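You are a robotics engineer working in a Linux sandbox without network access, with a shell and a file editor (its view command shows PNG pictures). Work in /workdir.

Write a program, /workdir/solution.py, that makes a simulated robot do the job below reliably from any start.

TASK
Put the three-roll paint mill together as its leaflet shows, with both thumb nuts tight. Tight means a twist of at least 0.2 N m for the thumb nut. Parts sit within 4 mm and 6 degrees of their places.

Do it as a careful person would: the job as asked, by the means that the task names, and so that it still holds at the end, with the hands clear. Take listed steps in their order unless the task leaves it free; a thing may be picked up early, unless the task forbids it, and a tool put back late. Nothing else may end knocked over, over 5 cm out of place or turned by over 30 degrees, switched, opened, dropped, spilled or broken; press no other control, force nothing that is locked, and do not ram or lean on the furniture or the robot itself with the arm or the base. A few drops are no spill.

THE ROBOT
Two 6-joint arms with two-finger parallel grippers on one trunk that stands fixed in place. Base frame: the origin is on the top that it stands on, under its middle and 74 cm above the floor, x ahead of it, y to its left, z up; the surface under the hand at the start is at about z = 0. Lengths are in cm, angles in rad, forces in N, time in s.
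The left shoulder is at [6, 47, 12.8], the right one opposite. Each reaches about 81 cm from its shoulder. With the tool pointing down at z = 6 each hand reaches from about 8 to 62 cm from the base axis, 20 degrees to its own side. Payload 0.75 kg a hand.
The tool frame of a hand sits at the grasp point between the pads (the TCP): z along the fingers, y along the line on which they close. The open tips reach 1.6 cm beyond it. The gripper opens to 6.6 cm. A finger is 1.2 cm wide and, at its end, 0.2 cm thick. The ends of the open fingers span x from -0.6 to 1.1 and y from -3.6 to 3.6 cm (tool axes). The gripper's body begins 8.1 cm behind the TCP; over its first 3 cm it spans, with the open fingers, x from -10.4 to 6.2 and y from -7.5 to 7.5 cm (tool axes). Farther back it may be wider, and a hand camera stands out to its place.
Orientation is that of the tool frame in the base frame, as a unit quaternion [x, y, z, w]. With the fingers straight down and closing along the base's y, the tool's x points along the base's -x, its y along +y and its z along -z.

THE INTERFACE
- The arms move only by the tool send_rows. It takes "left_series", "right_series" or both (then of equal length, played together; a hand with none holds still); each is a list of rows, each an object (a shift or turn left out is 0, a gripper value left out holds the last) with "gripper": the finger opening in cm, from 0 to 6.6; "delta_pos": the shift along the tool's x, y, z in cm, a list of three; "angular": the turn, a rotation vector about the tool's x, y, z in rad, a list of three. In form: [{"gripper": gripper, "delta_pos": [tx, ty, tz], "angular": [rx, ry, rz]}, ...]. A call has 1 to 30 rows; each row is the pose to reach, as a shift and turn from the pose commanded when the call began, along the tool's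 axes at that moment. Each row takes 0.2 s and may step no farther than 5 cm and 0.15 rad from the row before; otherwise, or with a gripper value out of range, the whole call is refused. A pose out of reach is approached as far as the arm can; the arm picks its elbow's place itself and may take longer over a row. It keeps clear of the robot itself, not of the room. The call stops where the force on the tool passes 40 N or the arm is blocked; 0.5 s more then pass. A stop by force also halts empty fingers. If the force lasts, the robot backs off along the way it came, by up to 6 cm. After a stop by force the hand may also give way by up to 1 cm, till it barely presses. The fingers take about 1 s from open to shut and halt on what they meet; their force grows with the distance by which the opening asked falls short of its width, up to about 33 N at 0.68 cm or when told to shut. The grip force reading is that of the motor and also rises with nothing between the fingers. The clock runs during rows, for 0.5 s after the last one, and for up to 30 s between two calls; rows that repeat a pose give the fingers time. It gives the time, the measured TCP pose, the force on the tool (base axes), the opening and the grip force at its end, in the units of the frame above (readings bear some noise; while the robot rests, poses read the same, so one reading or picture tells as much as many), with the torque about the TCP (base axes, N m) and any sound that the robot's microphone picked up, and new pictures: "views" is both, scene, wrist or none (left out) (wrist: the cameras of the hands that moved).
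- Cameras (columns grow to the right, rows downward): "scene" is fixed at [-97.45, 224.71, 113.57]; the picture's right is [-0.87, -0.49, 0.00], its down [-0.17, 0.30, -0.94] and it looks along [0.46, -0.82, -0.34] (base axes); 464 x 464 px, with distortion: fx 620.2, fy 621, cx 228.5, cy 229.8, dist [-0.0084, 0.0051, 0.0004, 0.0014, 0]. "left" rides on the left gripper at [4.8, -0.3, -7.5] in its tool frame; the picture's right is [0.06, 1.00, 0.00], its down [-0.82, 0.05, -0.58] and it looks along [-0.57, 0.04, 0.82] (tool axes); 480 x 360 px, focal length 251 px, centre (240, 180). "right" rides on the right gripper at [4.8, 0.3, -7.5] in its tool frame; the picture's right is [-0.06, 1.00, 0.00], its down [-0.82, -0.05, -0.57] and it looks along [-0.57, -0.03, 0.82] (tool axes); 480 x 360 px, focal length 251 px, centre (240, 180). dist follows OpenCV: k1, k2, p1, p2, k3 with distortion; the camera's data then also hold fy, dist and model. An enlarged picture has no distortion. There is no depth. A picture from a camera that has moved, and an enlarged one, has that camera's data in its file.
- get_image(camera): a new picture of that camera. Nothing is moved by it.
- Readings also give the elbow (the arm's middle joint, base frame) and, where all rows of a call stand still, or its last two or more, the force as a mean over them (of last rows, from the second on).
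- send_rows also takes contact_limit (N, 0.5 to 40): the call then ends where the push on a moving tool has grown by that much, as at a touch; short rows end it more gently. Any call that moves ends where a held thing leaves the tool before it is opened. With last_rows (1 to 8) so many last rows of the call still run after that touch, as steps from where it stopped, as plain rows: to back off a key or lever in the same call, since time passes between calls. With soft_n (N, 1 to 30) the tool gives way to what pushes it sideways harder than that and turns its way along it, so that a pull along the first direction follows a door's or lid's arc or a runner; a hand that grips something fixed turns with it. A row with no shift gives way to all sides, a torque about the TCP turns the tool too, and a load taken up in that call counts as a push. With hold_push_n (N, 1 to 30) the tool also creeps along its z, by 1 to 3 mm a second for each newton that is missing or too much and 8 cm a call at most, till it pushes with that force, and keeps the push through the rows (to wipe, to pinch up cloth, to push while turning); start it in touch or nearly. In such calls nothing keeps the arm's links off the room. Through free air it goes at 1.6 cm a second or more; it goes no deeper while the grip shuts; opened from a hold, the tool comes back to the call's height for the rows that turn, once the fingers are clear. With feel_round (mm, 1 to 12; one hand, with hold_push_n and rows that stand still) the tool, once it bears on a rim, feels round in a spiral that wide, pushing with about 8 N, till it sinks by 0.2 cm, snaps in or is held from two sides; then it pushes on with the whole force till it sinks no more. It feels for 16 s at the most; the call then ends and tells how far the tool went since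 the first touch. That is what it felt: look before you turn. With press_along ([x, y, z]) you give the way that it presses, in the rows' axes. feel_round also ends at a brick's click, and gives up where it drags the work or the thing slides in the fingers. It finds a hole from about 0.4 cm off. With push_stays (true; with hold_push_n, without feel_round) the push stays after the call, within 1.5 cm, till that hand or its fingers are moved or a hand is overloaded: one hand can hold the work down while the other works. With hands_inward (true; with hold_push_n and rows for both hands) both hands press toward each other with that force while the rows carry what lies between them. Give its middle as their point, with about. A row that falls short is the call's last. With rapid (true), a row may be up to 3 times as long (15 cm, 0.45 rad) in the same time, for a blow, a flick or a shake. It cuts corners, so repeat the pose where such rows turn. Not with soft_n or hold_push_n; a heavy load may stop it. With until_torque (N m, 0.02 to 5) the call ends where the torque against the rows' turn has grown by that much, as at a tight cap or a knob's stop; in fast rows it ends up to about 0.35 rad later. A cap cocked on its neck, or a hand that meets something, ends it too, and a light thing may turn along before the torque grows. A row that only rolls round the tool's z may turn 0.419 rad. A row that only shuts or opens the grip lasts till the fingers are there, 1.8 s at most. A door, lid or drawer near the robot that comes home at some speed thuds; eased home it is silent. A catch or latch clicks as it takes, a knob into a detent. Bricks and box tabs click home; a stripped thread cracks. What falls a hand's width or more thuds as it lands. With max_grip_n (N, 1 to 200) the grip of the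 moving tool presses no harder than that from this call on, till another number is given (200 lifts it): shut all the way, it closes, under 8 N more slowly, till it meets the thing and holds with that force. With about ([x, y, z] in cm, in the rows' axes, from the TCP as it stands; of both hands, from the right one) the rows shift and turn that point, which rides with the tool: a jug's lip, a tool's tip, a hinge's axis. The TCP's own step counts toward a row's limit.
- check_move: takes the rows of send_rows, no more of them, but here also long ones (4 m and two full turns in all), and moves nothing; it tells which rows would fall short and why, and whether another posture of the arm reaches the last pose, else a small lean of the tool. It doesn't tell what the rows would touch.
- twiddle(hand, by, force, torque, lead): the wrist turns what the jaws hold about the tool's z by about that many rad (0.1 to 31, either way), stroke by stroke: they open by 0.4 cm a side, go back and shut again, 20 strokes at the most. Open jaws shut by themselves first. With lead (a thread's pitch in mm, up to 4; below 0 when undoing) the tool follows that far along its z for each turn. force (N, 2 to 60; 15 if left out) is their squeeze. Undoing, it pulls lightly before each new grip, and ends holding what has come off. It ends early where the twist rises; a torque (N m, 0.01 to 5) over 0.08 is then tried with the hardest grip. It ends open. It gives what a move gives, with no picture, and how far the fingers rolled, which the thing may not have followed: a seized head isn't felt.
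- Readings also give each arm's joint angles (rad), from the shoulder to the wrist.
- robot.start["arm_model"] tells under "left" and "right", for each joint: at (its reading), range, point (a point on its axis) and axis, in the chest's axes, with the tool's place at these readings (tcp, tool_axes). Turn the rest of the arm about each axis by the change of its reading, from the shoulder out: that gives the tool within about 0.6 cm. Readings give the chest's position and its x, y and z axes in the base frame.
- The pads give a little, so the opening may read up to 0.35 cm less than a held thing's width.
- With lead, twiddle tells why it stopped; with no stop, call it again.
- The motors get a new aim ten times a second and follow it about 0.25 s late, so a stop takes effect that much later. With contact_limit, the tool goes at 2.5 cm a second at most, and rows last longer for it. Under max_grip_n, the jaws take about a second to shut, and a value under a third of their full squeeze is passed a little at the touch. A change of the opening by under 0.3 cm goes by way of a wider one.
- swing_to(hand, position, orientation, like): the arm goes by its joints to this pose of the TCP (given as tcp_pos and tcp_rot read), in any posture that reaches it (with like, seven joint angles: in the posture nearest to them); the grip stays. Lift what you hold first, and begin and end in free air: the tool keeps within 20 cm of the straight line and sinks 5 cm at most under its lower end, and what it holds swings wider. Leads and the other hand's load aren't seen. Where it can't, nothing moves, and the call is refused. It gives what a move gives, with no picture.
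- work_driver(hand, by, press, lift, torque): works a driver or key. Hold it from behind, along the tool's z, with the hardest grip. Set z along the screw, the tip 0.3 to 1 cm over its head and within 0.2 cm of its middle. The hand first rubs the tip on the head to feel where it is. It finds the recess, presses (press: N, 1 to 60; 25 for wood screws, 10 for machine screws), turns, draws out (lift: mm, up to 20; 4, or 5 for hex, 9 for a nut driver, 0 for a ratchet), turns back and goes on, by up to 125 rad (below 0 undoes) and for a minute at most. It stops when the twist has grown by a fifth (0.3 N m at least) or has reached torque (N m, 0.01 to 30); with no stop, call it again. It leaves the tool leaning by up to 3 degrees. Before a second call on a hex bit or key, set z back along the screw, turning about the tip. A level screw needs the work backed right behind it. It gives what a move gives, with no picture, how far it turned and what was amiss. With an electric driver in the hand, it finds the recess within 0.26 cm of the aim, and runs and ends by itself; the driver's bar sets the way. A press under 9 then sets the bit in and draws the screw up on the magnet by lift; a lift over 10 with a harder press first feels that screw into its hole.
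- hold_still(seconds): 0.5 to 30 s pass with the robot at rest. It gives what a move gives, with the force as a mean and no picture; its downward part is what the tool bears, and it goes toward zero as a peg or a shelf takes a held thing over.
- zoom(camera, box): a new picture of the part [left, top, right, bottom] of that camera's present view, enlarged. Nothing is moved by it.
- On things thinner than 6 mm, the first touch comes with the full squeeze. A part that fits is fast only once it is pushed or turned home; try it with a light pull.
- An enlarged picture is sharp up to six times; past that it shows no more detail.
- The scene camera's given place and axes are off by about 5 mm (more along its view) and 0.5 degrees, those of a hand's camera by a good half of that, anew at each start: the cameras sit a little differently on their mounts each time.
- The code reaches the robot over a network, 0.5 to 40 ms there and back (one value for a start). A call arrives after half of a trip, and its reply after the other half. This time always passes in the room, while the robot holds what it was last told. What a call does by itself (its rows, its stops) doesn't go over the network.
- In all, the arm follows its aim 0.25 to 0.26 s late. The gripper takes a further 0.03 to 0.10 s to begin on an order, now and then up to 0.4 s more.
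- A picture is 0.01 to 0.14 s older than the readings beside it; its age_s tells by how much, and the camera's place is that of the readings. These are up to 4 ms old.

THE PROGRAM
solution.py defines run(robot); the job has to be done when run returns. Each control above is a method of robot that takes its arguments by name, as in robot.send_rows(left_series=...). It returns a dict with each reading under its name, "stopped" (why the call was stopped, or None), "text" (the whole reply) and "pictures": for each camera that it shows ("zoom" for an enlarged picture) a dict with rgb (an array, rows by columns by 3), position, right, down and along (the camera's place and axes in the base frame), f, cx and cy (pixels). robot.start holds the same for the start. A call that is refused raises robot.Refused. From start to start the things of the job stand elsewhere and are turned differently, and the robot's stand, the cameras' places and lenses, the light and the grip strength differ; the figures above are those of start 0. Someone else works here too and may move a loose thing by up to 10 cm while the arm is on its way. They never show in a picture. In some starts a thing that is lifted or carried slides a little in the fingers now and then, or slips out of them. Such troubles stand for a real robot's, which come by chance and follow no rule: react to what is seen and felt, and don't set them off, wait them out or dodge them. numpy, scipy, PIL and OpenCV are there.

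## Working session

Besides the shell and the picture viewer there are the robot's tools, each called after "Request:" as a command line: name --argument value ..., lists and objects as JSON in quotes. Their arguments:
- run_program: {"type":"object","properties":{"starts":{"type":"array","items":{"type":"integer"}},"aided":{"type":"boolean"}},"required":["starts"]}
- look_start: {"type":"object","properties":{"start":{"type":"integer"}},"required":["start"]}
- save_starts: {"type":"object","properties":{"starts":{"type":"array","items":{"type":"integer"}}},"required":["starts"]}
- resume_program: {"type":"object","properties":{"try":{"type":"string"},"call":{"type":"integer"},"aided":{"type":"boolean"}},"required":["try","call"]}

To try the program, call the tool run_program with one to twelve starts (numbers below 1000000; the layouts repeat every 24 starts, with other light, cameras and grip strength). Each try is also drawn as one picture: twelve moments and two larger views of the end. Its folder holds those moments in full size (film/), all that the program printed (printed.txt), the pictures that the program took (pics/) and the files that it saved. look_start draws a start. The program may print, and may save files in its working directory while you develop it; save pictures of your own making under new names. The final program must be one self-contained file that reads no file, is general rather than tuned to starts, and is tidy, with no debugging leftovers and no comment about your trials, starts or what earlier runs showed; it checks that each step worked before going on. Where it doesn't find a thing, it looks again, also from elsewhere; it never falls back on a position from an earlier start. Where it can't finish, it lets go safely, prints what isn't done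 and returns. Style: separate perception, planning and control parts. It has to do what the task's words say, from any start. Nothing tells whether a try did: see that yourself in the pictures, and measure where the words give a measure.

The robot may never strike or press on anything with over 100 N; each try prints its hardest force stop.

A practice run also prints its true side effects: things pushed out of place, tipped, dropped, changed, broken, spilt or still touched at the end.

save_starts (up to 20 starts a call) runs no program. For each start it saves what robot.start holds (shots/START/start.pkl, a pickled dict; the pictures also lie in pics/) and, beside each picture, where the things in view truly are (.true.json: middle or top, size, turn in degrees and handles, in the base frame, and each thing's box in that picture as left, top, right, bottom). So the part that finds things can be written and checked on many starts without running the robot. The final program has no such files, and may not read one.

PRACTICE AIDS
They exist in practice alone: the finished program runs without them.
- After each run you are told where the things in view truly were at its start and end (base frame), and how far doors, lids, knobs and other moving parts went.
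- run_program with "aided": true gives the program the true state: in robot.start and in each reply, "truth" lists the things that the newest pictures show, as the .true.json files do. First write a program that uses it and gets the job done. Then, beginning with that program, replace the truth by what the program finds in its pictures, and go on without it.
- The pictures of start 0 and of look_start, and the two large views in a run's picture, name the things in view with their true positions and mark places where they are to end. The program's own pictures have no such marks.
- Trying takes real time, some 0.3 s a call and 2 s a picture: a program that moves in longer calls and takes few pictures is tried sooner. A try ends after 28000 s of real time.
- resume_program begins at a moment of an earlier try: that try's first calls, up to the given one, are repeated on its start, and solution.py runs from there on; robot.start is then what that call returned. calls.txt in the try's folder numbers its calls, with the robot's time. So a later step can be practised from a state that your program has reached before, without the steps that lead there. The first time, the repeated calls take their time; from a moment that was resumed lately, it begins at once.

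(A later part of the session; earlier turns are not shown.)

```bash
cd /workdir; cat src/a_head.py src/b_solids.py src/c_parts.py
```

```text
"""Assemble the three-roll paint mill with a two-armed robot.

Lengths are in cm and angles in rad.  Poses are 4 x 4 matrices.

  Geometry    poses and small helpers
  Models      the shapes of the mill, its parts and the fingers
  Perception  edge fits of these shapes to the pictures of the hand cameras
  Planning    arm kinematics, collision checks and the choice of grasps
  Control     arm motion, picking and placing, and the leaflet's steps
"""
import functools
import itertools

import cv2
import numpy as np
from scipy import ndimage
from scipy.spatial import ConvexHull
from scipy.spatial.distance import cdist
from scipy.spatial.transform import Rotation


class Trouble(Exception):
    """A step did not work; the message says what was seen or felt."""


# ======================================================================================
# Geometry
# ======================================================================================

X, Y, Z = np.eye(3)
DEG = np.pi / 180


def unit(v):
    v = np.asarray(v, float)
    return v / (np.linalg.norm(v, axis=-1, keepdims=True) + 1e-12)


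def skew(v):
    return np.array([[0, -v[2], v[1]], [v[2], 0, -v[0]], [-v[1], v[0], 0.0]])


def rot(vector):
    """The rotation matrix of a rotation vector."""
    angle = np.sqrt(np.dot(vector, vector))
    if angle < 1e-9:
        return np.eye(3)
    k = skew(np.asarray(vector) / angle)
    return np.eye(3) + np.sin(angle) * k + (1 - np.cos(angle)) * k @ k


def rotvec(matrix):
    """The rotation vector of a rotation matrix."""
    v = 0.5 * np.array([matrix[2, 1] - matrix[1, 2], matrix[0, 2] - matrix[2, 0], matrix[1, 0] - matrix[0, 1]])
    sine, cosine = np.sqrt(v @ v), 0.5 * (matrix[0, 0] + matrix[1, 1] + matrix[2, 2] - 1)
    if cosine < -0.99:
        return Rotation.from_matrix(matrix).as_rotvec()
    return v * (np.arctan2(sine, cosine) / sine) if sine > 1e-9 else v


def pose(position=(0, 0, 0), rotation=None):
    out = np.eye(4)
    out[:3, 3] = position
    if rotation is not None:
        out[:3, :3] = rotation
    return out


def inv(p):
    return pose(-p[:3, :3].T @ p[:3, 3], p[:3, :3].T)


def apply(p, points):
    return np.asarray(points, float) @ p[:3, :3].T + p[:3, 3]


def shifted(p, shift):
    """The pose moved along the outer axes."""
    return pose(p[:3, 3] + shift, p[:3, :3])


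def to_pose(step):
    """The pose of a six-vector (shift, rotation vector)."""
    return pose(step[:3], rot(step[3:]))


def to_step(p):
    return np.concatenate([p[:3, 3], rotvec(p[:3, :3])])


def between(a, b, share):
    """The pose that lies this share of the way from a to b."""
    return a @ to_pose(share * to_step(inv(a) @ b))


def gap(a, b):
    """Distance and angle between two poses."""
    step = to_step(inv(a) @ b)
    return np.linalg.norm(step[:3]), np.linalg.norm(step[3:])


def adjoint(p):
    """Carries a small step in the axes of p over to the outer axes."""
    r = p[:3, :3]
    return np.block([[r, skew(p[:3, 3]) @ r], [np.zeros((3, 3)), r]])


def spread(shift, turn_deg):
    """Covariance of a small step, from one or three deviations each of shift and turn."""
    return np.diag(np.concatenate([np.ones(3) * shift, np.ones(3) * np.asarray(turn_deg) * DEG]) ** 2)


def carry(covariance, p):
    """A covariance given in the axes of p, in the outer axes."""
    a = adjoint(p)
    return a @ covariance @ a.T


def wrap(angle, period=2 * np.pi):
    return (angle + period / 2) % period - period / 2


def heading(p):
    return np.arctan2(p[1, 0], p[0, 0])


# ======================================================================================
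# Models
# ======================================================================================

TABLE, BLUE, BRASS, SHEET, GRANITE, BLACK, WOOD, PAPER, STEEL, HOLE = range(10)
EDGE_STEP = 0.1


class Polyhedron:
    """The convex hull of some corners.  trust is the weight of its edges in a fit."""

    def __init__(self, corners, material, trust=1.0):
        self.corners, self.material, self.trust = np.array(corners, float), material, trust
        planes = []
        for plane in ConvexHull(self.corners).equations:
            if not any(np.allclose(plane, other, atol=1e-6) for other in planes):
                planes.append(plane)
        self.planes = np.array(planes)
        on_plane = np.abs(self.corners @ self.planes[:, :3].T + self.planes[:, 3]) < 1e-6
        self.edges = [(self.corners[i], self.corners[j])
                      for i, j in itertools.combinations(range(len(self.corners)), 2)
                      if (on_plane[i] & on_plane[j]).sum() >= 2]

    def outline(self):
        return [line_points(a, b) for a, b in self.edges]


class Cylinder:
    """A cylinder along one of the three axes, from lo to hi, through the point `at`."""

    def __init__(self, axis, lo, hi, radius, material, at=(0, 0, 0), trust=1.0):
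        self.axis, self.radius, self.material, self.trust = np.eye(3)[axis], radius, material, trust
        self.base = np.array(at, float)
        self.base[axis], self.length = min(lo, hi), abs(hi - lo)
        self.across = np.eye(3)[[(axis + 1) % 3, (axis + 2) % 3]]
        self.corners = np.vstack([p for p, _ in self.outline(16)])
        outward = unit(self.corners[:16] - self.base)
        normals = np.vstack([outward, -self.axis, self.axis])
        self.planes = np.column_stack([normals, -(normals @ self.base) - np.r_[[radius] * 16, 0, self.length]])

    def outline(self, count=None):
        count = count or max(12, int(2 * np.pi * self.radius / EDGE_STEP))
        a = np.arange(count) * 2 * np.pi / count
        out = np.column_stack([np.cos(a), np.sin(a)]) @ self.across
        return [(self.base + end * self.axis + self.radius * out, np.cross(self.axis, out))
                for end in (0, self.length)]

    def contour(self, eye):
        """The two lines along which an eye at that place sees the side end."""
        out = eye - self.base
        out = out - (out @ self.axis) * self.axis
        cosine = self.radius / (np.linalg.norm(out) + 1e-9)
        if cosine >= 1 or self.length < 2 * EDGE_STEP:
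            return []
        out = unit(out)
        side = np.sqrt(1 - cosine ** 2) * np.cross(self.axis, out)
        feet = [self.base + self.radius * (cosine * out + sign * side) for sign in (-1, 1)]
        return [line_points(foot, foot + self.length * self.axis) for foot in feet]


def line_points(a, b):
    """Points along a line and its direction at each."""
    count = max(1, int(np.linalg.norm(b - a) / EDGE_STEP))
    return a + np.outer((np.arange(count) + 0.5) / count, b - a), np.tile(unit(b - a), (count, 1))


def box(xs, ys, zs, material, trust=1.0):
    return Polyhedron(list(itertools.product(xs, ys, zs)), material, trust)


def prism(axis, lo, hi, outline, material, trust=1.0):
    """A convex outline, given in the two other coordinates, drawn out along an axis."""
    return Polyhedron([np.insert(np.array(p, float), axis, end) for p in outline for end in (lo, hi)],
                      material, trust)


class Shape:
    """A rigid thing made of convex solids: it gives its edges and can be hit by rays."""

    def __init__(self, solids):
        self.solids = solids
        self.corners = np.vstack([s.corners for s in solids])
        self.centre, self.half = (self.corners.max(0) + self.corners.min(0)) / 2, np.ptp(self.corners, axis=0) / 2
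        self.radius = np.linalg.norm(self.corners - self.centre, axis=1).max()
        self.fixed_edges = self._gather([(s, s.outline()) for s in solids if s.trust > 0])
        self.planes = np.vstack([s.planes for s in solids])
        self.first_planes = np.cumsum([0] + [len(s.planes) for s in solids[:-1]])

    @staticmethod
    def _gather(lines_of_solids):
        rows = [np.column_stack([p, t, np.full(len(p), s.trust)]) for s, lines in lines_of_solids for p, t in lines]
        return np.vstack(rows) if rows else np.zeros((0, 7))

    def edges(self, eye):
        """Rows of point, direction and trust for all edges and contours, hidden ones too."""
        contours = [(s, s.contour(eye)) for s in self.solids if isinstance(s, Cylinder) and s.trust > 0]
        return np.vstack([self.fixed_edges, self._gather(contours)])

    def wire(self, spacing):
        """Points along all edges, and along the sides of cylinders, about so far apart."""
        lines = [p for s in self.solids for p, _ in s.outline()]
        lines += [line_points(s.corners[k], s.corners[k + 16])[0]
                  for s in self.solids if isinstance(s, Cylinder) for k in range(0, 16, 2)]
        points = np.vstack([self.corners] + lines)
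        return points[np.unique(np.round(points / spacing), axis=0, return_index=True)[1]]

    def distance(self, points, far):
        """How far each point is from the shape at least (below 0 inside); exact only under `far`."""
        distance = (np.abs(points - self.centre) - self.half).max(1)
        near = np.flatnonzero(distance < far)
        if len(near):
            beyond = self.planes[:, :3] @ points[near].T + self.planes[:, 3:]
            distance[near] = np.maximum(distance[near], np.maximum.reduceat(beyond, self.first_planes).min(0))
        return distance

    def cast(self, eye, rays):
        """For each ray the length (in ray lengths) to the first hit, its material and its normal."""
        depth, material, normal = np.full(len(rays), np.inf), np.full(len(rays), TABLE), np.zeros((len(rays), 3))
        for solid in self.solids:
            hit = _hit_cylinder if isinstance(solid, Cylinder) else _hit_polyhedron
            index, length, facing = hit(solid, eye, rays)
            nearer = length < depth[index]
            index = index[nearer]
            depth[index], material[index], normal[index] = length[nearer], solid.material, facing[nearer]
        return depth, material, normal


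def _hit_polyhedron(solid, eye, rays):
    normals = solid.planes[:, :3]
    inside = -(normals @ eye + solid.planes[:, 3])
    front = inside < 0
    if not front.any() or front.all():
        return np.zeros(0, int), np.zeros(0), np.zeros((0, 3))
    nearness = (normals / np.where(np.abs(inside) < 1e-9, 1e-9, inside)[:, None]) @ rays.T
    enter = nearness[front].min(0)
    index = np.flatnonzero(enter > np.maximum(nearness[~front].max(0), 1e-9))
    return index, 1 / enter[index], normals[front][nearness[front][:, index].argmin(0)]


def _hit_cylinder(solid, eye, rays):
    start, flat = solid.across @ (eye - solid.base), rays @ solid.across.T
    a, b = (flat ** 2).sum(1) + 1e-12, flat @ start
    room = b * b - a * (start @ start - solid.radius ** 2)
    index = np.flatnonzero(room > 0)
    a, b, root = a[index], b[index], np.sqrt(room[index])
    along, height = rays[index] @ solid.axis + 1e-12, (eye - solid.base) @ solid.axis
    caps = np.array([-height / along, (solid.length - height) / along])
    side, cap = (-b - root) / a, caps.min(0)
    enter = np.maximum(side, cap)
    hit = (enter > 0) & (enter < np.minimum((-b + root) / a, caps.max(0)))
    outward = (start + enter[:, None] * flat[index]) @ solid.across / solid.radius
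    facing = np.where((side > cap)[:, None], outward, -np.sign(along)[:, None] * solid.axis)
    return index[hit], enter[hit], facing[hit]


DOWN = np.diag([-1.0, 1.0, -1.0])


class Grip:
    """A way to hold a part: the tool's pose in the part's axes, the width held, and a cost."""

    def __init__(self, point, closing, approach, depth, width, lean=0.0, cost=0.0, mounts=True):
        """The fingertips reach `depth` past the point, and lean about the line on which they close.
        A grip that does not serve to mount the part serves to move it on the bench."""
        axes = np.column_stack([np.cross(closing, approach), closing, approach]) @ rot(Y * lean)
        self.tool = pose(point, axes) @ pose((-FINGER_MIDDLE, 0, depth - FINGERTIP))
        self.width, self.cost, self.mounts = width, cost + abs(lean), mounts


class Kind:
    """A kind of part.

    seats     its places in the mill, in the order of the leaflet
    turns     the turns that leave it as it is
    grips     the ways to hold it
    way_in    from where it is pushed to its seat, in the mill's axes
    fall      how far above its seat it may be let go
    detour    the shifts from its seat by which it comes there, if not from straight above
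    """

    def __init__(self, name, shape, seats, turns, grips, way_in, fall=0.0, detour=()):
        self.name, self.shape, self.seats, self.turns, self.grips = name, shape, seats, turns, grips
        self.way_in, self.fall, self.detour, self.points = np.array(way_in, float), fall, detour, shape.wire(0.8)
        self.matters = 1 - np.abs(unit(rotvec(turns[1][:3, :3]))) if len(turns) > 2 else np.ones(3)


def turns_about(axis, degrees):
    return [pose(rotation=rot(axis * angle * DEG)) for angle in degrees]


def roll_kind(name, left_gear, right_gear, slot, balance):
    grips = [Grip(Y * balance, turn[:3, 0] * side, -turn[:3, 2], 0.7, 4.0, lean * DEG, 1.5 * abs(turn[0, 2]))
             for turn in turns_about(Y, (0, -15, 15, -30, 30)) for side in (-1, 1)
             for lean in (0, -15, 15, -28, 28, -38, 38)]
    return Kind(name, roll_shape(left_gear, right_gear), [pose((slot * PITCH, 0, ROLL_HEIGHT))],
                turns_about(Y, (0, -15, 15, -30, 30)), grips, (0, 0, 5.8), 1.9)


TWO_GEAR_ROLL = roll_kind("two-gear roll", (2.72, BLACK), (1.46, BRASS), 0, 0.4)
BRASS_GEAR_ROLL = roll_kind("brass-gear roll", None, (2.72, BRASS), 1, -0.7)
BLACK_GEAR_ROLL = roll_kind("black-gear roll", (1.46, BLACK), None, -1, 0.3)
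COMB = Kind("bearing comb", comb_shape(), [pose((0, y, COMB_TOP - 2.6)) for y in (COMB_Y, -COMB_Y)], [pose()],
            [Grip((x, 0, 2.25), Y * side, -Z, 0.38, 1.6, lean * DEG, 0.5 * (side * x < 0) + 0.6 * (x > 0))
             for x in (2.1, -2.05) for side in (-1, 1) for lean in (0, -15, 15, -30, 30)], (0, 0, 2.6), 0.5)
NUT = Kind("thumb nut", nut_shape(), [pose((STUD_X, y, COMB_TOP)) for y in (COMB_Y, -COMB_Y)],
           turns_about(Z, range(0, 360, 30)),
           [Grip((0, 0, 1.0), turn[:3, 1], -Z, 0.7 - abs(lean) / 200, 2.56, lean * DEG, mounts=lean == 0)
            for turn in turns_about(Z, range(0, 360, 30)) for lean in (0, -20, 20, -40, 40)], (0, 0, 1.6))
HOPPER = Kind("hopper", hopper_shape(), [pose((PIN_X, 0, COMB_TOP - 1.14))], turns_about(Z, (0, 180)),
              [Grip((0, side * 1.5, 3.9), X * side, -Z, 0.8, 4.6, lean * DEG)
               for side in (-1, 1) for lean in (0, -15, 15, -30, 30)], (0, 0, 2.0))
CHUTE = Kind("apron chute", chute_shape(), [pose(CHUTE_PIN, rot(-Y * CHUTE_SLOPE))], [pose()],
             [Grip((-3.8, wall * 4.36, 0.7), Y * side, -Z, 0.5, 0.28, lean * DEG)
              for wall in (-1, 1) for side in (-1, 1) for lean in (0, -15, 15, -30, 30)], (0, 0, 3.3))
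CRANK = Kind("crank", crank_shape(), [pose(DRIVE)], [pose()],
             [Grip((0, -1.0, 0), X * side, -Z, 0.6, 2.2, lean * DEG, 0.5 * (side < 0))
              for side in (-1, 1) for lean in (0, -15, 15)], (0, -2.9, 0),
             detour=[(0, 5, 10), (0, -4.4, 10), (0, -4.4, 0)])
ROLLS = [TWO_GEAR_ROLL, BRASS_GEAR_ROLL, BLACK_GEAR_ROLL]
LEAFLET_ORDER = [*ROLLS, COMB, NUT, HOPPER, CHUTE, CRANK]

# What else the arms must keep off: the robot's own mast and arm bases, and the walls of the room's
# corner, which are given in the mill's axes.
TRUNK = Shape([Cylinder(2, 0, 8.5, 4.7, BLACK),
               Polyhedron([(x + dx, y, z) for x, z in ((0, 8), (-16, 60)) for dx in (-2.5, 2.5) for y in (-2.5, 2.5)],
                          BLACK)])
ARM_BASE = Shape([Cylinder(2, -12.8, -11.8, 10.5, BLACK), Cylinder(2, -11.8, 4, 6.8, BLACK),
                  box((-19, 0), (-5.5, 5.5), (-12.8, -4.5), BLACK)])
WALLS = Shape([box((-200, 200), (-100, -60.5), (0, 200), TABLE), box((43, 100), (-200, 200), (0, 200), TABLE)])

# The leaflet leans back from its foot, which runs along y, and stands on a flap.
BOARD = Shape([prism(1, -21, 21, [(0, 0), (13.3, 26.5), (13.6, 26.5), (0.3, 0)], PAPER)])
LEAFLET = Shape([prism(1, -21, 21, [(0, 0), (13.3, 26.5), (19.3, 0)], PAPER)])
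CRANK_ON_POST = Shape(CRANK.shape.solids + POST.solids)
```

```bash
cd /workdir; cat src/c_models.py src/e_kinematics.py src/f_planning.py
```

```text
# The mill's own axes: the origin is on the bench under the middle slot, x runs from the front
# (chute) to the rear (drive shaft), y to the side away from the crank, z up.
PITCH, SLOT, CHEEK_IN, CHEEK_OUT, CHEEK_TOP, ROLL_HEIGHT = 4.1, 0.645, 4.85, 6.41, 9.62, 7.16
STUD_X, PIN_X, COMB_Y, COMB_TOP = -2.05, 2.265, 5.63, 10.38
DRIVE = np.array([8.0, -8.87, 7.19])
CHUTE_PIN, CHUTE_SLOPE = np.array([-7.035, 0, 5.87]), 29 * DEG


def frame_shape():
    solids = [box((-11.55, 9.86), (-8.49, 8.49), (0, 1), BLUE),
              box((-10.67, -10.24), (-3.1, 3.1), (1, 3.3), BLUE, 0.5),
              Cylinder(1, -3.1, 3.1, 0.22, BLUE, (-10.455, 0, 3.35), 0.5),
              Cylinder(1, -CHEEK_IN, CHEEK_IN, 0.69, STEEL, DRIVE),
              Cylinder(1, -CHEEK_OUT, -6.76, 0.69, STEEL, DRIVE, 0),
              Cylinder(1, -6.76, -7.66, 1.27, BRASS, DRIVE, 0.2),
              Cylinder(1, -7.66, DRIVE[1], 0.89, STEEL, DRIVE),
              box(DRIVE[0] + np.array([-0.48, 0.48]), (DRIVE[1], -11.06), DRIVE[2] + np.array([-0.48, 0.48]), STEEL, 0.3)]
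    stations = [-8.51, -7.48, -6.59, -5.81] + [x + side for x in (-PITCH, 0, PITCH) for side in (-SLOT, SLOT)]
    stations += [5.77, 9.42]
    heights = [7.08, 5.47, 7.08] + [CHEEK_TOP, 6.56] * 3 + [CHEEK_TOP, 8.52]
    for side in (-1, 1):
        solids += [box(xs, (side * CHEEK_IN, side * CHEEK_OUT), (1, top), BLUE)
                   for xs, top in zip(itertools.pairwise(stations), heights)]
        solids += [Cylinder(2, CHEEK_TOP, 11.17, 0.4, STEEL, (STUD_X, side * COMB_Y, 0))]
        solids += [Cylinder(2, 1, 1.45, 0.485, STEEL, (x, side * 7.55, 0), 0.3) for x in (-10.08, 8.8)]
    return Shape(solids)


def roll_shape(left_gear, right_gear):
    """A roll along y.  A gear is (radius, material) or None."""
    solids = [Cylinder(1, -4.5, 4.5, 2.0, GRANITE), Cylinder(1, -4.6, 4.6, 1.89, STEEL)]
    for side, gear in ((1, left_gear), (-1, right_gear)):
        solids.append(Cylinder(1, side * 4.6, side * (7.7 if gear else 6.6), 0.6, STEEL))
        if gear:
            solids.append(Cylinder(1, side * 6.74, side * 7.53, *gear, trust=0.4))
    return Shape(solids)


def comb_shape():
    return Shape([box((-5.6, 5.6), (-0.8, 0.8), (1.84, 2.6), BLUE),
                  Cylinder(2, 2.6, 3.66, 0.3, STEEL, (PIN_X, 0, 0), 2.0),
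                  Cylinder(2, 2.6, 2.61, 0.48, HOLE, (STUD_X, 0, 0), 2.0)]
                 + [box((x - 0.555, x + 0.555), (-0.795, 0.795), (0, 1.84), BRASS) for x in (-PITCH, 0, PITCH)])


def nut_shape():
    return Shape([Cylinder(2, 0.5, 1.5, 1.16, BRASS), Cylinder(2, 0.5, 1.33, 1.25, BRASS, trust=0.4),
                  Cylinder(2, 0, 0.5, 0.8, BRASS, trust=0.3), Cylinder(2, 1.5, 1.51, 0.425, HOLE)])


def hopper_shape():
    wall, length, low, high, top = 0.235, 4.35, 1.49, 2.3, 4.0
    solids = []
    for s in (-1, 1):
        solids += [prism(1, wall - length, length - wall,
                         [(s * low, 0), (s * (low - wall), 0), (s * high, top), (s * (high - wall), top)], SHEET),
                   prism(1, s * (length - wall), s * length, [(-low, 0), (low, 0), (-high, top), (high, top)], SHEET),
                   box((-0.89, 0.89), (s * length, s * 6.5), (1.13, 1.39), SHEET),
                   Cylinder(2, 1.39, 1.4, 0.4, HOLE, (0, s * COMB_Y, 0))]
    return Shape(solids)


def chute_shape():
    """The origin is on the axis of the pins."""
    solids = [box((-7.0, 0.8), (-4.5, 4.5), (-0.42, -0.11), SHEET)]
    for s in (-1, 1):
        solids += [box((-7.0, 0.39), (s * 4.22, s * 4.5), (-0.11, 1.39), SHEET), Cylinder(1, s * 4.5, s * 6.6, 0.4, STEEL)]
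    return Shape(solids)


def crank_shape():
    """The origin is in the hub's inner face; y points toward the mill and the arm hangs down."""
    return Shape([Cylinder(1, -2.0, 0, 1.1, BLUE), box((-0.6, 0.6), (-0.88, -0.21), (-4.97, -0.9), BLUE),
                  Cylinder(1, -4.7, -0.88, 0.77, WOOD, (0, 0, -4.43), 0.4),
                  box((-0.56, 0.56), (-2.01, 0.01), (-0.56, 0.56), HOLE, 0.5)])


def post_shape():
    """The wooden post on which the crank waits, in the crank's axes."""
    return Shape([box((-0.89, 0.89), (0.02, 1.38), (-6.48, 1.5), WOOD), box((-2, 2), (-1.2, 2), (-7.25, -6.48), WOOD)])


FRAME, POST = frame_shape(), post_shape()

# The hand, in the tool's axes.  A finger is given by its sections: z, x from and to, and y from
# and to, measured outward from the pad.
FULL_OPENING, FINGERTIP, FINGER_MIDDLE = 6.6, 1.6, 0.4
FINGER_SECTIONS = [(FINGERTIP, 0.0, 0.98, -0.03, 0.12), (-2.0, -1.6, 1.58, 0.46, 2.07), (-3.3, -2.2, 2.3, 0.6, 2.8),
                   (-4.7, -2.8, 2.8, 0.75, 3.0), (-7.3, -2.4, 2.2, 0.9, 3.0)]
HAND_BODY = Shape([box((-2.4, 3.3), (-7.6, 7.6), (-10, -7.2), BLACK), box((3.3, 6.2), (-1.3, 1.3), (-9.6, -7.3), BLACK),
                   box((-10.5, -3), (-2.8, 2.8), (-14.2, -9.2), BLACK), box((-3.2, 3), (-3, 3), (-20, -10), BLACK)])


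@functools.lru_cache(None)
def finger_shape(opening):
    solids = []
    for side in (-1, 1):
        rings = [[(x, side * (opening / 2 + y), z) for x in (x0, x1) for y in (y0, y1)]
                 for z, x0, x1, y0, y1 in FINGER_SECTIONS]
        solids += [Polyhedron(a + b, BLACK, trust=float(a is rings[0])) for a, b in itertools.pairwise(rings)]
    return Shape(solids)


@functools.lru_cache(None)
def hand_points(opening):
    """Points on the fingers and the gripper's body, for collision checks.  The fingers' shape is
    generous, for masking them in pictures; they are a tenth slimmer."""
    fingers = finger_shape(opening)
    fine, coarse = fingers.wire(0.45), fingers.wire(1.2)
    points = np.vstack([fine[fine[:, 2] > -2], coarse[coarse[:, 2] <= -2]])
    points[:, 1] = 0.9 * points[:, 1] + 0.05 * opening * np.sign(points[:, 1])
    return np.vstack([points, HAND_BODY.wire(2.0)])
# ======================================================================================
# Planning: the arm's kinematics and their calibration
# ======================================================================================

UPPER_ARM, FOREARM, HAND_LENGTH = np.array([5.955, 0, 30.0]), 30.0, 19.97


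class Linkage:
    """One arm's six joints.  The angles are the robot's, with the left arm's signs turned round."""

    def __init__(self, start, hand):
        model = start["arm_model"][hand]
        self.shoulder = np.array(start["chest position"]) + np.array(model["point"][1]) @ start["chest axes"]
        side = 1 if hand == "right" else -1
        self.signs = np.array([side, 1, 1, side, 1, side])
        self.low, self.high = np.delete(np.array(model["range"]), 2, 0).T

    def chain(self, joints):
        """The corner of the upper arm, the elbow, the wrist and the tool's pose."""
        upper = rot(Z * joints[0]) @ rot(Y * joints[1])
        fore = upper @ rot(Y * joints[2])
        hand = fore @ rot(Z * joints[3]) @ rot(Y * joints[4]) @ rot(Z * joints[5])
        elbow = self.shoulder + upper @ UPPER_ARM
        wrist = elbow + FOREARM * fore[:, 2]
        return elbow - UPPER_ARM[0] * upper[:, 0], elbow, wrist, pose(wrist + HAND_LENGTH * hand[:, 2], hand)

    def tool(self, joints):
        return self.chain(joints)[3]

    def solve(self, tool, margin=0.0, roll_free=False):
        """The joints for a pose, with the elbow up and the wrist bent down, or None."""
        wrist = tool[:3, 3] - HAND_LENGTH * tool[:3, 2] - self.shoulder
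        upper, crook = np.linalg.norm(UPPER_ARM), np.arctan2(UPPER_ARM[0], UPPER_ARM[2])
        cosine = (wrist @ wrist - upper ** 2 - FOREARM ** 2) / (2 * upper * FOREARM)
        if abs(cosine) >= 1:
            return None
        bend, turn = np.arccos(cosine), np.arctan2(wrist[1], wrist[0])
        lift = (np.arctan2(np.hypot(wrist[0], wrist[1]), wrist[2]) - crook
                - np.arctan2(FOREARM * np.sin(bend), upper + FOREARM * cosine))
        rest = (rot(Z * turn) @ rot(Y * (lift + bend + crook))).T @ tool[:3, :3]
        joints = np.array([turn, lift, bend + crook, np.arctan2(rest[1, 2], rest[0, 2]),
                           np.arccos(np.clip(rest[2, 2], -1, 1)), np.arctan2(rest[2, 1], -rest[2, 0])])
        in_range = ((joints > self.low + margin) & (joints < self.high - margin))[:6 - roll_free].all()
        well_posed = bend > 0.15 + 2 * margin and joints[4] > 0.2 + margin and abs(joints[3]) < 1.8 - margin
        return joints if in_range and well_posed else None


class Calibration:
    """A Kalman filter for what the readings miss: each arm's joint offsets and camera mount, and
    the place of the bolted frame, which is the landmark that they are learnt from."""

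    OFFSET_SPREAD = np.array([1, 1, 1, 2.5, 2.5, 2.5]) * DEG
    DRIFT = 0.03 * DEG
    LOOK_NOISE = spread(0.03, 0.1)

    def __init__(self, start, hands):
        self.linkages = {hand: Linkage(start, hand) for hand in hands}
        self.first = {hand: 3 + 12 * k for k, hand in enumerate(hands)}
        self.mounts = {hand: inv(reading_pose(start, hand)) @ camera_pose(start["pictures"][hand]) for hand in hands}
        arm_spread = np.r_[self.OFFSET_SPREAD, [0.3] * 3, [0.3 * DEG] * 3]
        self.state = np.zeros(3 + 12 * len(hands))
        self.covariance = np.diag(np.r_[3, 3, 0.3, np.tile(arm_spread, len(hands))] ** 2)

    def offsets(self, hand):
        return self.state[self.first[hand]:][:6]

    def mount(self, hand, state=None):
        state = self.state if state is None else state
        return self.mounts[hand] @ to_pose(state[self.first[hand] + 6:][:6])

    def camera(self, hand, reading, state=None):
        state = self.state if state is None else state
        return self.linkages[hand].tool(reading + state[self.first[hand]:][:6]) @ self.mount(hand, state)

    def frame(self, state=None):
        x, y, yaw = (self.state if state is None else state)[:3]
        return pose((x, y, 0), rot(Z * yaw))

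    def place_frame(self, frame):
        self.state[:3] = frame[0, 3], frame[1, 3], heading(frame)

    def loosen(self, hand, amount):
        """Allow for a change of the offsets, as a new load or posture brings it."""
        index = self.first[hand] + np.arange(6)
        self.covariance[index, index] += np.square(amount)

    def expect(self, sighting):
        """A pose that depends on the state, its derivative and its covariance."""
        middle = sighting(self.state)
        slope = np.column_stack([to_step(inv(middle) @ sighting(self.state + 1e-5 * unit_step)) / 1e-5
                                 for unit_step in np.eye(len(self.state))])
        return middle, slope, slope @ self.covariance @ slope.T + carry(self.LOOK_NOISE, inv(middle))

    def learn(self, sighting, fit):
        """Take in a fit of such a pose that had the expected one as its prior."""
        prior = self.state.copy()
        for _ in range(3):
            middle, slope, doubt = self.expect(sighting)
            gain = self.covariance @ slope.T @ np.linalg.inv(doubt)
            self.state = prior + gain @ (to_step(inv(middle) @ fit.place) + slope @ (self.state - prior))
        values, vectors = np.linalg.eigh(self.covariance - gain @ (doubt - fit.covariance) @ gain.T)
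        self.covariance = vectors * np.maximum(values, 1e-10) @ vectors.T


def reading_pose(reply, hand):
    return pose(reply[hand + "_tcp_pos"], Rotation.from_quat(reply[hand + "_tcp_rot"]).as_matrix())
# ======================================================================================
# Planning: what stands where, and ways round it
# ======================================================================================


class Thing:
    """A part: loose at `place`, in the mill at `seat` (in the mill's axes), or in a hand."""

    def __init__(self, kind, place):
        self.kind, self.place, self.seat, self.held = kind, place, None, False

    @property
    def centre(self):
        return apply(self.place, self.kind.shape.centre)


class World:
    """What is known of the bench."""

    def __init__(self, calibration):
        self.calibration, self.things = calibration, []
        self.frame_found, self.post, self.leaflet, self.clutter = False, None, None, None
        self.robot = [(TRUNK, pose())] + [(ARM_BASE, pose(k.shoulder)) for k in calibration.linkages.values()]

    def place_of(self, thing):
        return thing.place if thing.seat is None else self.calibration.frame() @ thing.seat

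    def grounded(self, kind, place):
        """A part's pose, raised if it would be sunk in the bench or in the frame's foot."""
        points = apply(inv(self.calibration.frame()) @ place, kind.points)
        foot = FRAME.solids[0].corners
        over_foot = ((points > foot.min(0) + 0.5) & (points < foot.max(0) - 0.5))[:, :2].all(1)
        return shifted(place, max(0, (over_foot * foot[:, 2].max() - points[:, 2]).max()) * Z)

    def loose(self, kind=None):
        return [t for t in self.things if t.seat is None and not t.held and kind in (None, t.kind)]

    def scene(self, without=()):
        """The shapes and poses of all known things that are not in a hand."""
        scene = [(t.kind.shape, self.place_of(t)) for t in self.things if not t.held and t not in without]
        fixed = [(FRAME, self.calibration.frame() if self.frame_found else None), (POST, self.post), (LEAFLET, self.leaflet)]
        return scene + [(shape, place) for shape, place in fixed if place is not None and shape not in without] + self.robot

    def obstacles(self, without=()):
        """The scene and the walls.  Till the leaflet is found, all of the bench's rear is avoided."""
        rear = [(LEAFLET, pose((46, y, 0))) for y in (-21, 21)] if self.leaflet is None else []
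        return self.scene(without) + rear + [(WALLS, self.calibration.frame())] * self.frame_found


class Room:
    """Tells how much room one arm has, with the other arm at `beside`, or else parked."""

    LINK_RADIUS, FAR = 4.0, 4.0

    def __init__(self, world, arm, opening=None, load=None, without=(), beside=None):
        """load is the points of a held part, in the tool's axes."""
        self.linkage, self.clutter = arm.linkage, world.clutter
        self.obstacles = [(shape, inv(place), apply(place, shape.centre)) for shape, place in world.obstacles(without)]
        self.points = hand_points(round(arm.opening if opening is None else opening, 1))
        if load is not None:
            self.points = np.vstack([self.points, load])
        _, _, wrist, tool = chain = arm.other.linkage.chain(arm.other.parking if beside is None else beside)
        self.other = np.vstack([self.link_points(arm.other.linkage, *chain[:3]),
                                apply(tool, HAND_BODY.corners), np.linspace(wrist, tool[:3, 3], 5)])

    @staticmethod
    def link_points(linkage, corner, elbow, wrist):
        return np.vstack([np.linspace(linkage.shoulder, corner, 7)[3:], np.linspace(elbow, wrist, 8)])

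    def __call__(self, joints):
        corner, elbow, wrist, tool = self.linkage.chain(joints)
        links = self.link_points(self.linkage, corner, elbow, wrist)
        points = np.vstack([apply(tool, self.points), links])
        radius = np.r_[np.zeros(len(self.points)), np.full(len(links), self.LINK_RADIUS)]
        room = min(self.FAR, points[:, 2].min(), (cdist(points, self.other).min(1) - radius).min() - self.LINK_RADIUS,
                   cdist(points[:len(self.points)], links[:4]).min() - self.LINK_RADIUS)
        for shape, inward, centre in self.obstacles:
            near = np.flatnonzero(((points - centre) ** 2).sum(1) < (shape.radius + radius + room) ** 2)
            if len(near):
                distance = shape.distance(apply(inward, points[near]), radius[near] + room)
                room = min(room, (distance - radius[near]).min())
        return room if self.clutter is None else min(room, (self.clutter.distance(points) - radius).min())


JOINT_REACH = np.array([55, 55, 45, 20, 20, 12])


def joint_line(a, b, stride):
    """Joint vectors from a (left out) to b, between which no point of the arm moves much over stride."""
    return np.linspace(a, b, 1 + max(1, int(np.ceil(np.linalg.norm((b - a) * JOINT_REACH) / stride))))[1:]


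def plan_route(room, start, goal, margin=2.0):
    """Waypoints from start to goal in joint space: straight if there is room, else round by a third point."""
    ends = [(q, room(q) - 0.2) for q in (start, goal)]

    def free(a, b):
        return all(room(q) > min([margin] + [r + 0.25 * np.linalg.norm((q - e) * JOINT_REACH) for e, r in ends])
                   for q in joint_line(a, b, 1.5))

    if free(start, goal):
        return [goal]
    random, linkage = np.random.default_rng(0), room.linkage
    for scatter in np.linspace(0.1, 0.8, 400):
        via = start + random.uniform() * (goal - start) + scatter * random.normal(size=6) * [0.5, 0.5, 0.7, 0.3, 0.7, 0.5]
        if linkage.solve(linkage.tool(via), 0.05) is not None and via[4] > 0 and room(via) > margin \
                and free(start, via) and free(via, goal):
            return [via, goal]
    return None


SIGHT_LINE = unit([-0.3, 0, 1])


def plan_viewpoint(room, mount, point, distance, spin=0.0, lean=0.0):
    """Joints from which the hand's camera has a point above the fingertips in its picture.

    The tool is to lean outward from the shoulder and spin about its own axis about as much as asked."""
    away = point - room.linkage.shoulder
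    outward, choices = np.arctan2(away[1], away[0]), []
    for tilt, toward, turn, scale in itertools.product((0, -0.3, 0.3, 0.55, 0.8), (0, -0.9, 0.9),
                                                       np.arange(-2.4, 2.5, 0.4), (1, 1.25)):
        axes = rot(Z * (outward + toward)) @ rot(-Y * tilt) @ rot(Z * (turn - toward)) @ DOWN
        cost = abs(turn - spin) + 3 * abs(tilt - lean) + abs(toward) + 5 * (scale - 1)
        choices.append((cost, pose(point - axes @ (mount[:3, 3] + scale * distance * SIGHT_LINE), axes)))
    for _, tool in sorted(choices, key=lambda choice: choice[0]):
        joints = room.linkage.solve(tool, 0.1)
        if joints is not None and room(joints) > 3.0:
            return joints
    return None
```

```bash
cd /workdir; cat src/fa_grasps.py src/g_arm.py
```

```text
# ======================================================================================
# Planning: how to take a part and where to put it
# ======================================================================================

HOVER, RETREAT, RELEASE = 6.0, 3.5, 0.5


def slant(tool):
    return np.arccos(np.clip(-tool[2, 2], -1, 1))


def line_room(room, start, end, count=4):
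    """The least room on a straight move; far below zero where it is out of reach."""
    path = [room.linkage.solve(between(start, end, share), 0.06) for share in np.linspace(0, 1, count)]
    return -9.0 if any(joints is None for joints in path) else min(map(room, path))


class Take:
    """How an arm takes a part: the grip, the opening on the way in, and the shifts that lead out."""

    def __init__(self, arm, grip, opening, way_out, cost):
        self.arm, self.grip, self.opening, self.way_out, self.cost = arm, grip, opening, way_out, cost


class Transfer:
    """A take, and where the part goes: to a seat, short of which it is let go if the fingers have
    no room there, or else to a place on the bench."""

    def __init__(self, take, seat=None, short=0.0, place=None):
        self.take, self.seat, self.short, self.place = take, seat, short, place


def ways_out(world, thing):
    """Ways to lift a part, the simplest first.  One that lies under something is first drawn aside."""
    if thing.kind is CRANK and gap(thing.place, world.post)[0] < 1:
        off = thing.place[:3, :3] @ CRANK.way_in
        return [[off, off + 5 * Z]]
    sides = [length * rot(Z * (heading(thing.place) + angle))[:, 0]
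             for length in (1.5, 3, 4.5) for angle in np.arange(8) * np.pi / 4]
    return [[height * Z] for height in (5, 8, 11)] + [[side + 0.3 * Z, side + height * Z] for side in sides for height in (5, 11)]


def plan_way_out(world, arm, thing, grip):
    tool = thing.place @ grip.tool
    room = Room(world, arm, grip.width, apply(inv(grip.tool), thing.kind.points), [thing])
    least = min(0, line_room(room, tool, tool, 1)) - 0.15
    for clear, way in itertools.product((1.2, 0.4), ways_out(world, thing)):
        poses = [tool] + [shifted(tool, shift) for shift in way]
        if line_room(room, poses[-1], poses[-1], 1) > clear and all(
                line_room(room, a, b, 2 + int(gap(a, b)[0] / 0.8)) > least for a, b in itertools.pairwise(poses)):
            return way
    return None


def plan_take(world, arm, thing, grip):
    """How an arm can take a part with a grip, or None.  A lack of room adds to the cost."""
    tool = thing.place @ grip.tool
    shut = line_room(Room(world, arm, grip.width, without=[thing]), tool, tool, 1)
    choices = []
    for spare in (2.0, 1.4, 0.9) if shut > -0.1 else ():
        opening = min(FULL_OPENING, grip.width + spare)
        least = min(shut, line_room(Room(world, arm, opening, without=[thing]), tool, tool @ pose(-Z * HOVER), 6))
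        if least > -0.1:
            choices.append((2 * max(0, 0.5 - least) + 10 * max(0, 0.05 - least) + 0.3 * (2.0 - spare), opening))
        if least >= min(shut, 0.5):
            break
    way_out = choices and plan_way_out(world, arm, thing, grip)
    if not way_out:
        return None
    cost, opening = min(choices)
    return Take(arm, grip, opening, way_out, cost + 0.3 * (len(way_out) - 1))


def plan_put(world, arm, thing, grip, seat):
    """How far short of a seat the part has to be let go; None if the hand can't put it there."""
    frame, kind = world.calibration.frame(), thing.kind
    tool, way = frame @ seat @ grip.tool, frame[:3, :3] @ kind.way_in
    room = Room(world, arm, grip.width + RELEASE, without=[thing])
    for short in np.arange(0, kind.fall + 0.01, 0.1):
        end = shifted(tool, short * unit(way))
        if line_room(room, end, end, 1) > -0.05:
            least = min(line_room(room, end, shifted(tool, way + 1.5 * Z), 5), line_room(room, end, end @ pose(-Z * RETREAT)))
            return short if least > -0.05 else None
    return None


def plan_transfer(world, arms, thing, seat, limit=np.inf):
    """The cheapest way for one hand to take a part and put it in a seat, or None."""
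    kind, choices = thing.kind, []
    for arm, grip in itertools.product(arms, kind.grips):
        take = thing.place @ grip.tool
        if grip.mounts and slant(take) < 1.0 and arm.linkage.solve(take, 0.06) is not None:
            for turn in kind.turns:
                put = world.calibration.frame() @ seat @ turn @ grip.tool
                joints = arm.linkage.solve(put, 0.06)
                if joints is not None:
                    strain = 0.05 * abs(joints[5]) + 2 * max(0, 0.9 - joints[2])
                    choices.append((grip.cost + slant(take) + slant(put) + strain, arm, grip, seat @ turn))
    best, takes = None, {}
    for cost, arm, grip, turned in sorted(choices, key=lambda choice: choice[0]):
        if cost >= limit:
            break
        if (arm, grip) not in takes:
            takes[arm, grip] = plan_take(world, arm, thing, grip)
        take = takes[arm, grip]
        short = plan_put(world, arm, thing, grip, turned) if take and cost + take.cost < limit else None
        if short is not None and cost + take.cost + 0.5 * short < limit:
            best, limit = Transfer(take, turned, short), cost + take.cost + 0.5 * short
    return best


def free_places(world, thing, arms):
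    """Poses in which a part can rest on the bench, the handiest for these arms and roomiest first."""
    shape, frame = thing.kind.shape, world.calibration.frame()
    cells = np.stack(np.meshgrid(np.arange(-4, 72), np.arange(-70, 44), [1.5], indexing="ij"), -1).reshape(76, 114, 3)
    points = cells.reshape(-1, 3)
    free = np.min([points[:, 0] - 2, world.clutter.distance(points) - 1.5]
                  + [other.distance(apply(inv(place), points), 5) for other, place in world.obstacles([thing])]
                  + [kind.shape.distance(apply(inv(frame @ kind.seats[0]), points + 2 * Z), 5) for kind in (CHUTE, CRANK)],
                  axis=0).reshape(cells.shape[:2])
    spots = cells[12:-12:2, 12:-12:2].reshape(-1, 3) * [1, 1, 0]
    stretch = np.max([np.abs(np.linalg.norm(spots - arm.linkage.shoulder * [1, 1, 0], axis=1) - 36) for arm in arms], axis=0)
    choices = []
    for yaw in np.arange(12) * np.pi / 6:
        rest = pose(rotation=rot(Z * yaw)) @ resting(shape)
        index = np.round(spots[:, None] + apply(rest, thing.kind.points) - cells[0, 0]).astype(int)
        room = free[index[..., 0], index[..., 1]].min(1)
        choices += [(max(stretch[k], 12) - 3 * min(room[k], 4), shifted(rest, spots[k])) for k in np.flatnonzero(room > 1.5)]
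    return [place for _, place in sorted(choices, key=lambda choice: choice[0])]


def plan_set_down(world, arms, thing, seat, takes):
    """A place on the bench to which one of these takes can bring a part, and from which it can be mounted."""
    takers = {take.arm for take in takes}
    mounter = min(arms, key=lambda arm: np.linalg.norm(arm.linkage.shoulder - (world.calibration.frame() @ seat)[:3, 3]))
    rooms = [Room(world, take.arm, take.grip.width + RELEASE, without=[thing]) for take in takes]
    before, tried = thing.place, 0
    for place in free_places(world, thing, {mounter} if mounter in takers else takers | {mounter})[:600]:
        for take, room in zip(takes, rooms):
            tool = place @ take.grip.tool
            if tried < 25 and slant(tool) < 0.9 and line_room(room, tool, tool @ pose(-Z * HOVER)) > 0.1:
                thing.place, tried = place, tried + 1
                onward = plan_transfer(world, arms, thing, seat, 1.5 + 0.15 * tried)
                thing.place = before
                if onward:
                    return Transfer(take, place=place)
                break
    return None


def plan_relay(world, arms, thing, seat):
    """How to move a part to a better place on the bench, or None."""
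    choices = [(grip.cost + slant(thing.place @ grip.tool), arm, grip) for arm in arms for grip in thing.kind.grips
               if slant(thing.place @ grip.tool) < 1.0 and arm.linkage.solve(thing.place @ grip.tool, 0.06) is not None]
    takes = []
    for cost, arm, grip in sorted(choices, key=lambda choice: choice[0]):
        take = len(takes) < 6 and plan_take(world, arm, thing, grip)
        if take:
            takes.append((cost + take.cost, take))
    takes = [take for cost, take in sorted(takes, key=lambda entry: entry[0]) if cost < min(c for c, _ in takes) + 0.8]
    return plan_set_down(world, arms, thing, seat, takes) if takes else None


def on_frame(world, thing):
    """Whether a loose part lies in the mill's frame, where the rolls would shut it in."""
    return (np.abs(apply(inv(world.calibration.frame()), thing.centre) - FRAME.centre)[:2] < FRAME.half[:2] - 1).all()


def plan_twist(linkage, axis, hold, roll):
    """The joints that have the tool at `hold` in these axes, turned about their z till the wrist has this roll."""
    angle = 0.0
    for _ in range(3):
        joints = linkage.solve(axis @ pose(rotation=rot(Z * angle)) @ hold, roll_free=True)
        if joints is None:
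            raise Trouble("the stud is out of the arm's reach")
        angle += joints[5] - roll
    return joints
# ======================================================================================
# Control: one arm
# ======================================================================================


class Arm:
    """Moves one arm along paths of true joint angles.

    Friction makes each joint trail its command by up to PLAY, on the side it last moved to; that
    slack is tracked and added to the commands."""

    PLAY = np.array([6, 11, 5, 2, 2, 4]) * 1e-3
    ROW_SHIFT, ROW_TURN = 4.5, 0.14

    def __init__(self, robot, hand, calibration):
        self.robot, self.hand, self.calibration, self.linkage = robot, hand, calibration, calibration.linkages[hand]
        self.other, self.slack, self.gains = None, np.zeros(6), white_balance([robot.start["pictures"][hand]])
        self.held, self.in_hand, self.width = None, None, 0.0
        self.parking = self.linkage.solve(pose(self.linkage.shoulder + (28, 0, 19), DOWN))
        self.read(robot.start)

    def read(self, reply):
        self.reading = self.linkage.signs * np.delete(reply[self.hand + "_joint angles"], 2)
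        self.opening, self.reply = reply[self.hand + "_grip_width"], reply
        self.twist = reply[self.hand + "_wrist_torque"][2]

    @property
    def joints(self):
        return self.reading + self.calibration.offsets(self.hand)

    @property
    def tool(self):
        return self.linkage.tool(self.joints)

    def load_points(self):
        return apply(self.in_hand, self.held.kind.points) if self.held else None

    def load_scene(self):
        return [(self.held.kind.shape, self.tool @ self.in_hand)] if self.held else []

    def send(self, rows, **options):
        self.read(self.robot.send_rows(**{self.hand + "_series": rows}, **options))
        return self.reply["stopped"]

    def follow(self, path, opening=None, pressing=False, **options):
        """Play a path of joint vectors.  Where the tool may press on something, the lag that it
        leaves is kept in mind, so that the next move takes it back.  Returns why it stopped."""
        slack, last, aims = self.slack.clip(-self.PLAY, self.PLAY), self.joints, []
        for joints in path:
            moving = np.abs(joints - last) > 8e-4
            slack, last = np.where(moving, np.sign(joints - last) * self.PLAY, slack), np.where(moving, joints, last)
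            aims.append(joints - self.calibration.offsets(self.hand) + slack)
        command, steps = self.reading + self.slack, []
        for a, b in itertools.pairwise([command] + aims):
            shift, turn = gap(self.linkage.tool(a), self.linkage.tool(b))
            steps += list(np.linspace(a, b, 2 + int(max(shift / self.ROW_SHIFT, turn / self.ROW_TURN) * 1.05))[1:])
        steps, stopped = steps + steps[-1:], None
        while steps and not stopped:
            origin = inv(self.linkage.tool(command))
            rows = [to_step(origin @ self.linkage.tool(joints)) for joints in steps[:20]]
            stopped = self.send([{"delta_pos": row[:3].tolist(), "angular": row[3:].tolist(),
                                  **({} if opening is None else {"gripper": opening})} for row in rows], **options)
            command, steps = steps[:20][-1], steps[20:]
        self.slack = np.zeros(6) if stopped else command - self.reading
        if not pressing:
            self.slack = self.slack.clip(-self.PLAY, self.PLAY)
        return stopped

    def trace(self, poses, **options):
        """Go through some poses, one in each row."""
        path = [self.linkage.solve(tool) for tool in poses]
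        if any(joints is None for joints in path):
            raise Trouble("a move leads out of the %s arm's reach" % self.hand)
        return self.follow(path, **options)

    def line(self, target, stride=1.5, **options):
        """Go straight to a pose."""
        start = self.tool
        shift, turn = gap(start, target)
        shares = np.linspace(0, 1, 2 + int(max(shift, 20 * turn) / stride))[1:]
        return self.trace([between(start, target, share) for share in shares], **options)

    def settle(self, target, tolerance, tries=4, **options):
        """Go straight to a pose in free air, and correct what is left."""
        for _ in range(tries):
            stopped = self.line(target, **options)
            shift, turn = gap(self.tool, target)
            if stopped or (shift < tolerance and turn < 0.1 * tolerance):
                break
        return stopped

    def travel(self, waypoints, stride=4.0, **options):
        path = np.vstack([joint_line(a, b, stride) for a, b in itertools.pairwise([self.joints] + waypoints)])
        eased = [(2 * self.joints + path[0]) / 3] + list(path[:-1])
        return self.follow(eased + [(eased[-1] + 2 * path[-1]) / 3, path[-1]], **options)

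    def grip(self, opening, **options):
        return self.send([{"gripper": opening}] * 3, **options)

    def look(self, points=None, sight=None, masked=True):
        """A picture, and an enlarged one of the part of it where some points should be."""
        fingers = (finger_shape(round(self.opening, 1)), inv(self.calibration.mount(self.hand))) if masked else None
        if sight is None:
            view = View(self.robot.get_image(camera=self.hand)["pictures"][self.hand], self.gains, fingers)
            sight = Sight(self.hand, self.reading, self.calibration, view)
        if points is not None:
            whole = sight.views[0]
            size = np.array(whole.clear.shape[::-1])
            pixels = whole.project(apply(inv(sight.camera()), points)).clip(0, size)
            extent = size * np.clip((np.ptp(pixels, axis=0) + 16) / size, 0.2, 0.6).max()
            corner = ((pixels.min(0) + pixels.max(0) - extent) / 2).clip(0, size - extent).astype(int)
            steps = int(extent[0] / 4) * np.array([4, 3])
            picture = self.robot.zoom(camera=self.hand, box=[*corner.tolist(), *(corner + steps).tolist()])
            sight.views.append(View(picture["pictures"]["zoom"], self.gains, fingers))
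        return sight

    def balance(self, sights):
        """Set the camera's white balance from some sights, and return them with it applied."""
        views = [sight.views[0] for sight in sights]
        if len(views) > 2:
            self.gains = white_balance([view.picture for view in views])
        return [Sight(self.hand, sight.reading, self.calibration, View(view.picture, self.gains, view.fingers))
                for sight, view in zip(sights, views)]
```

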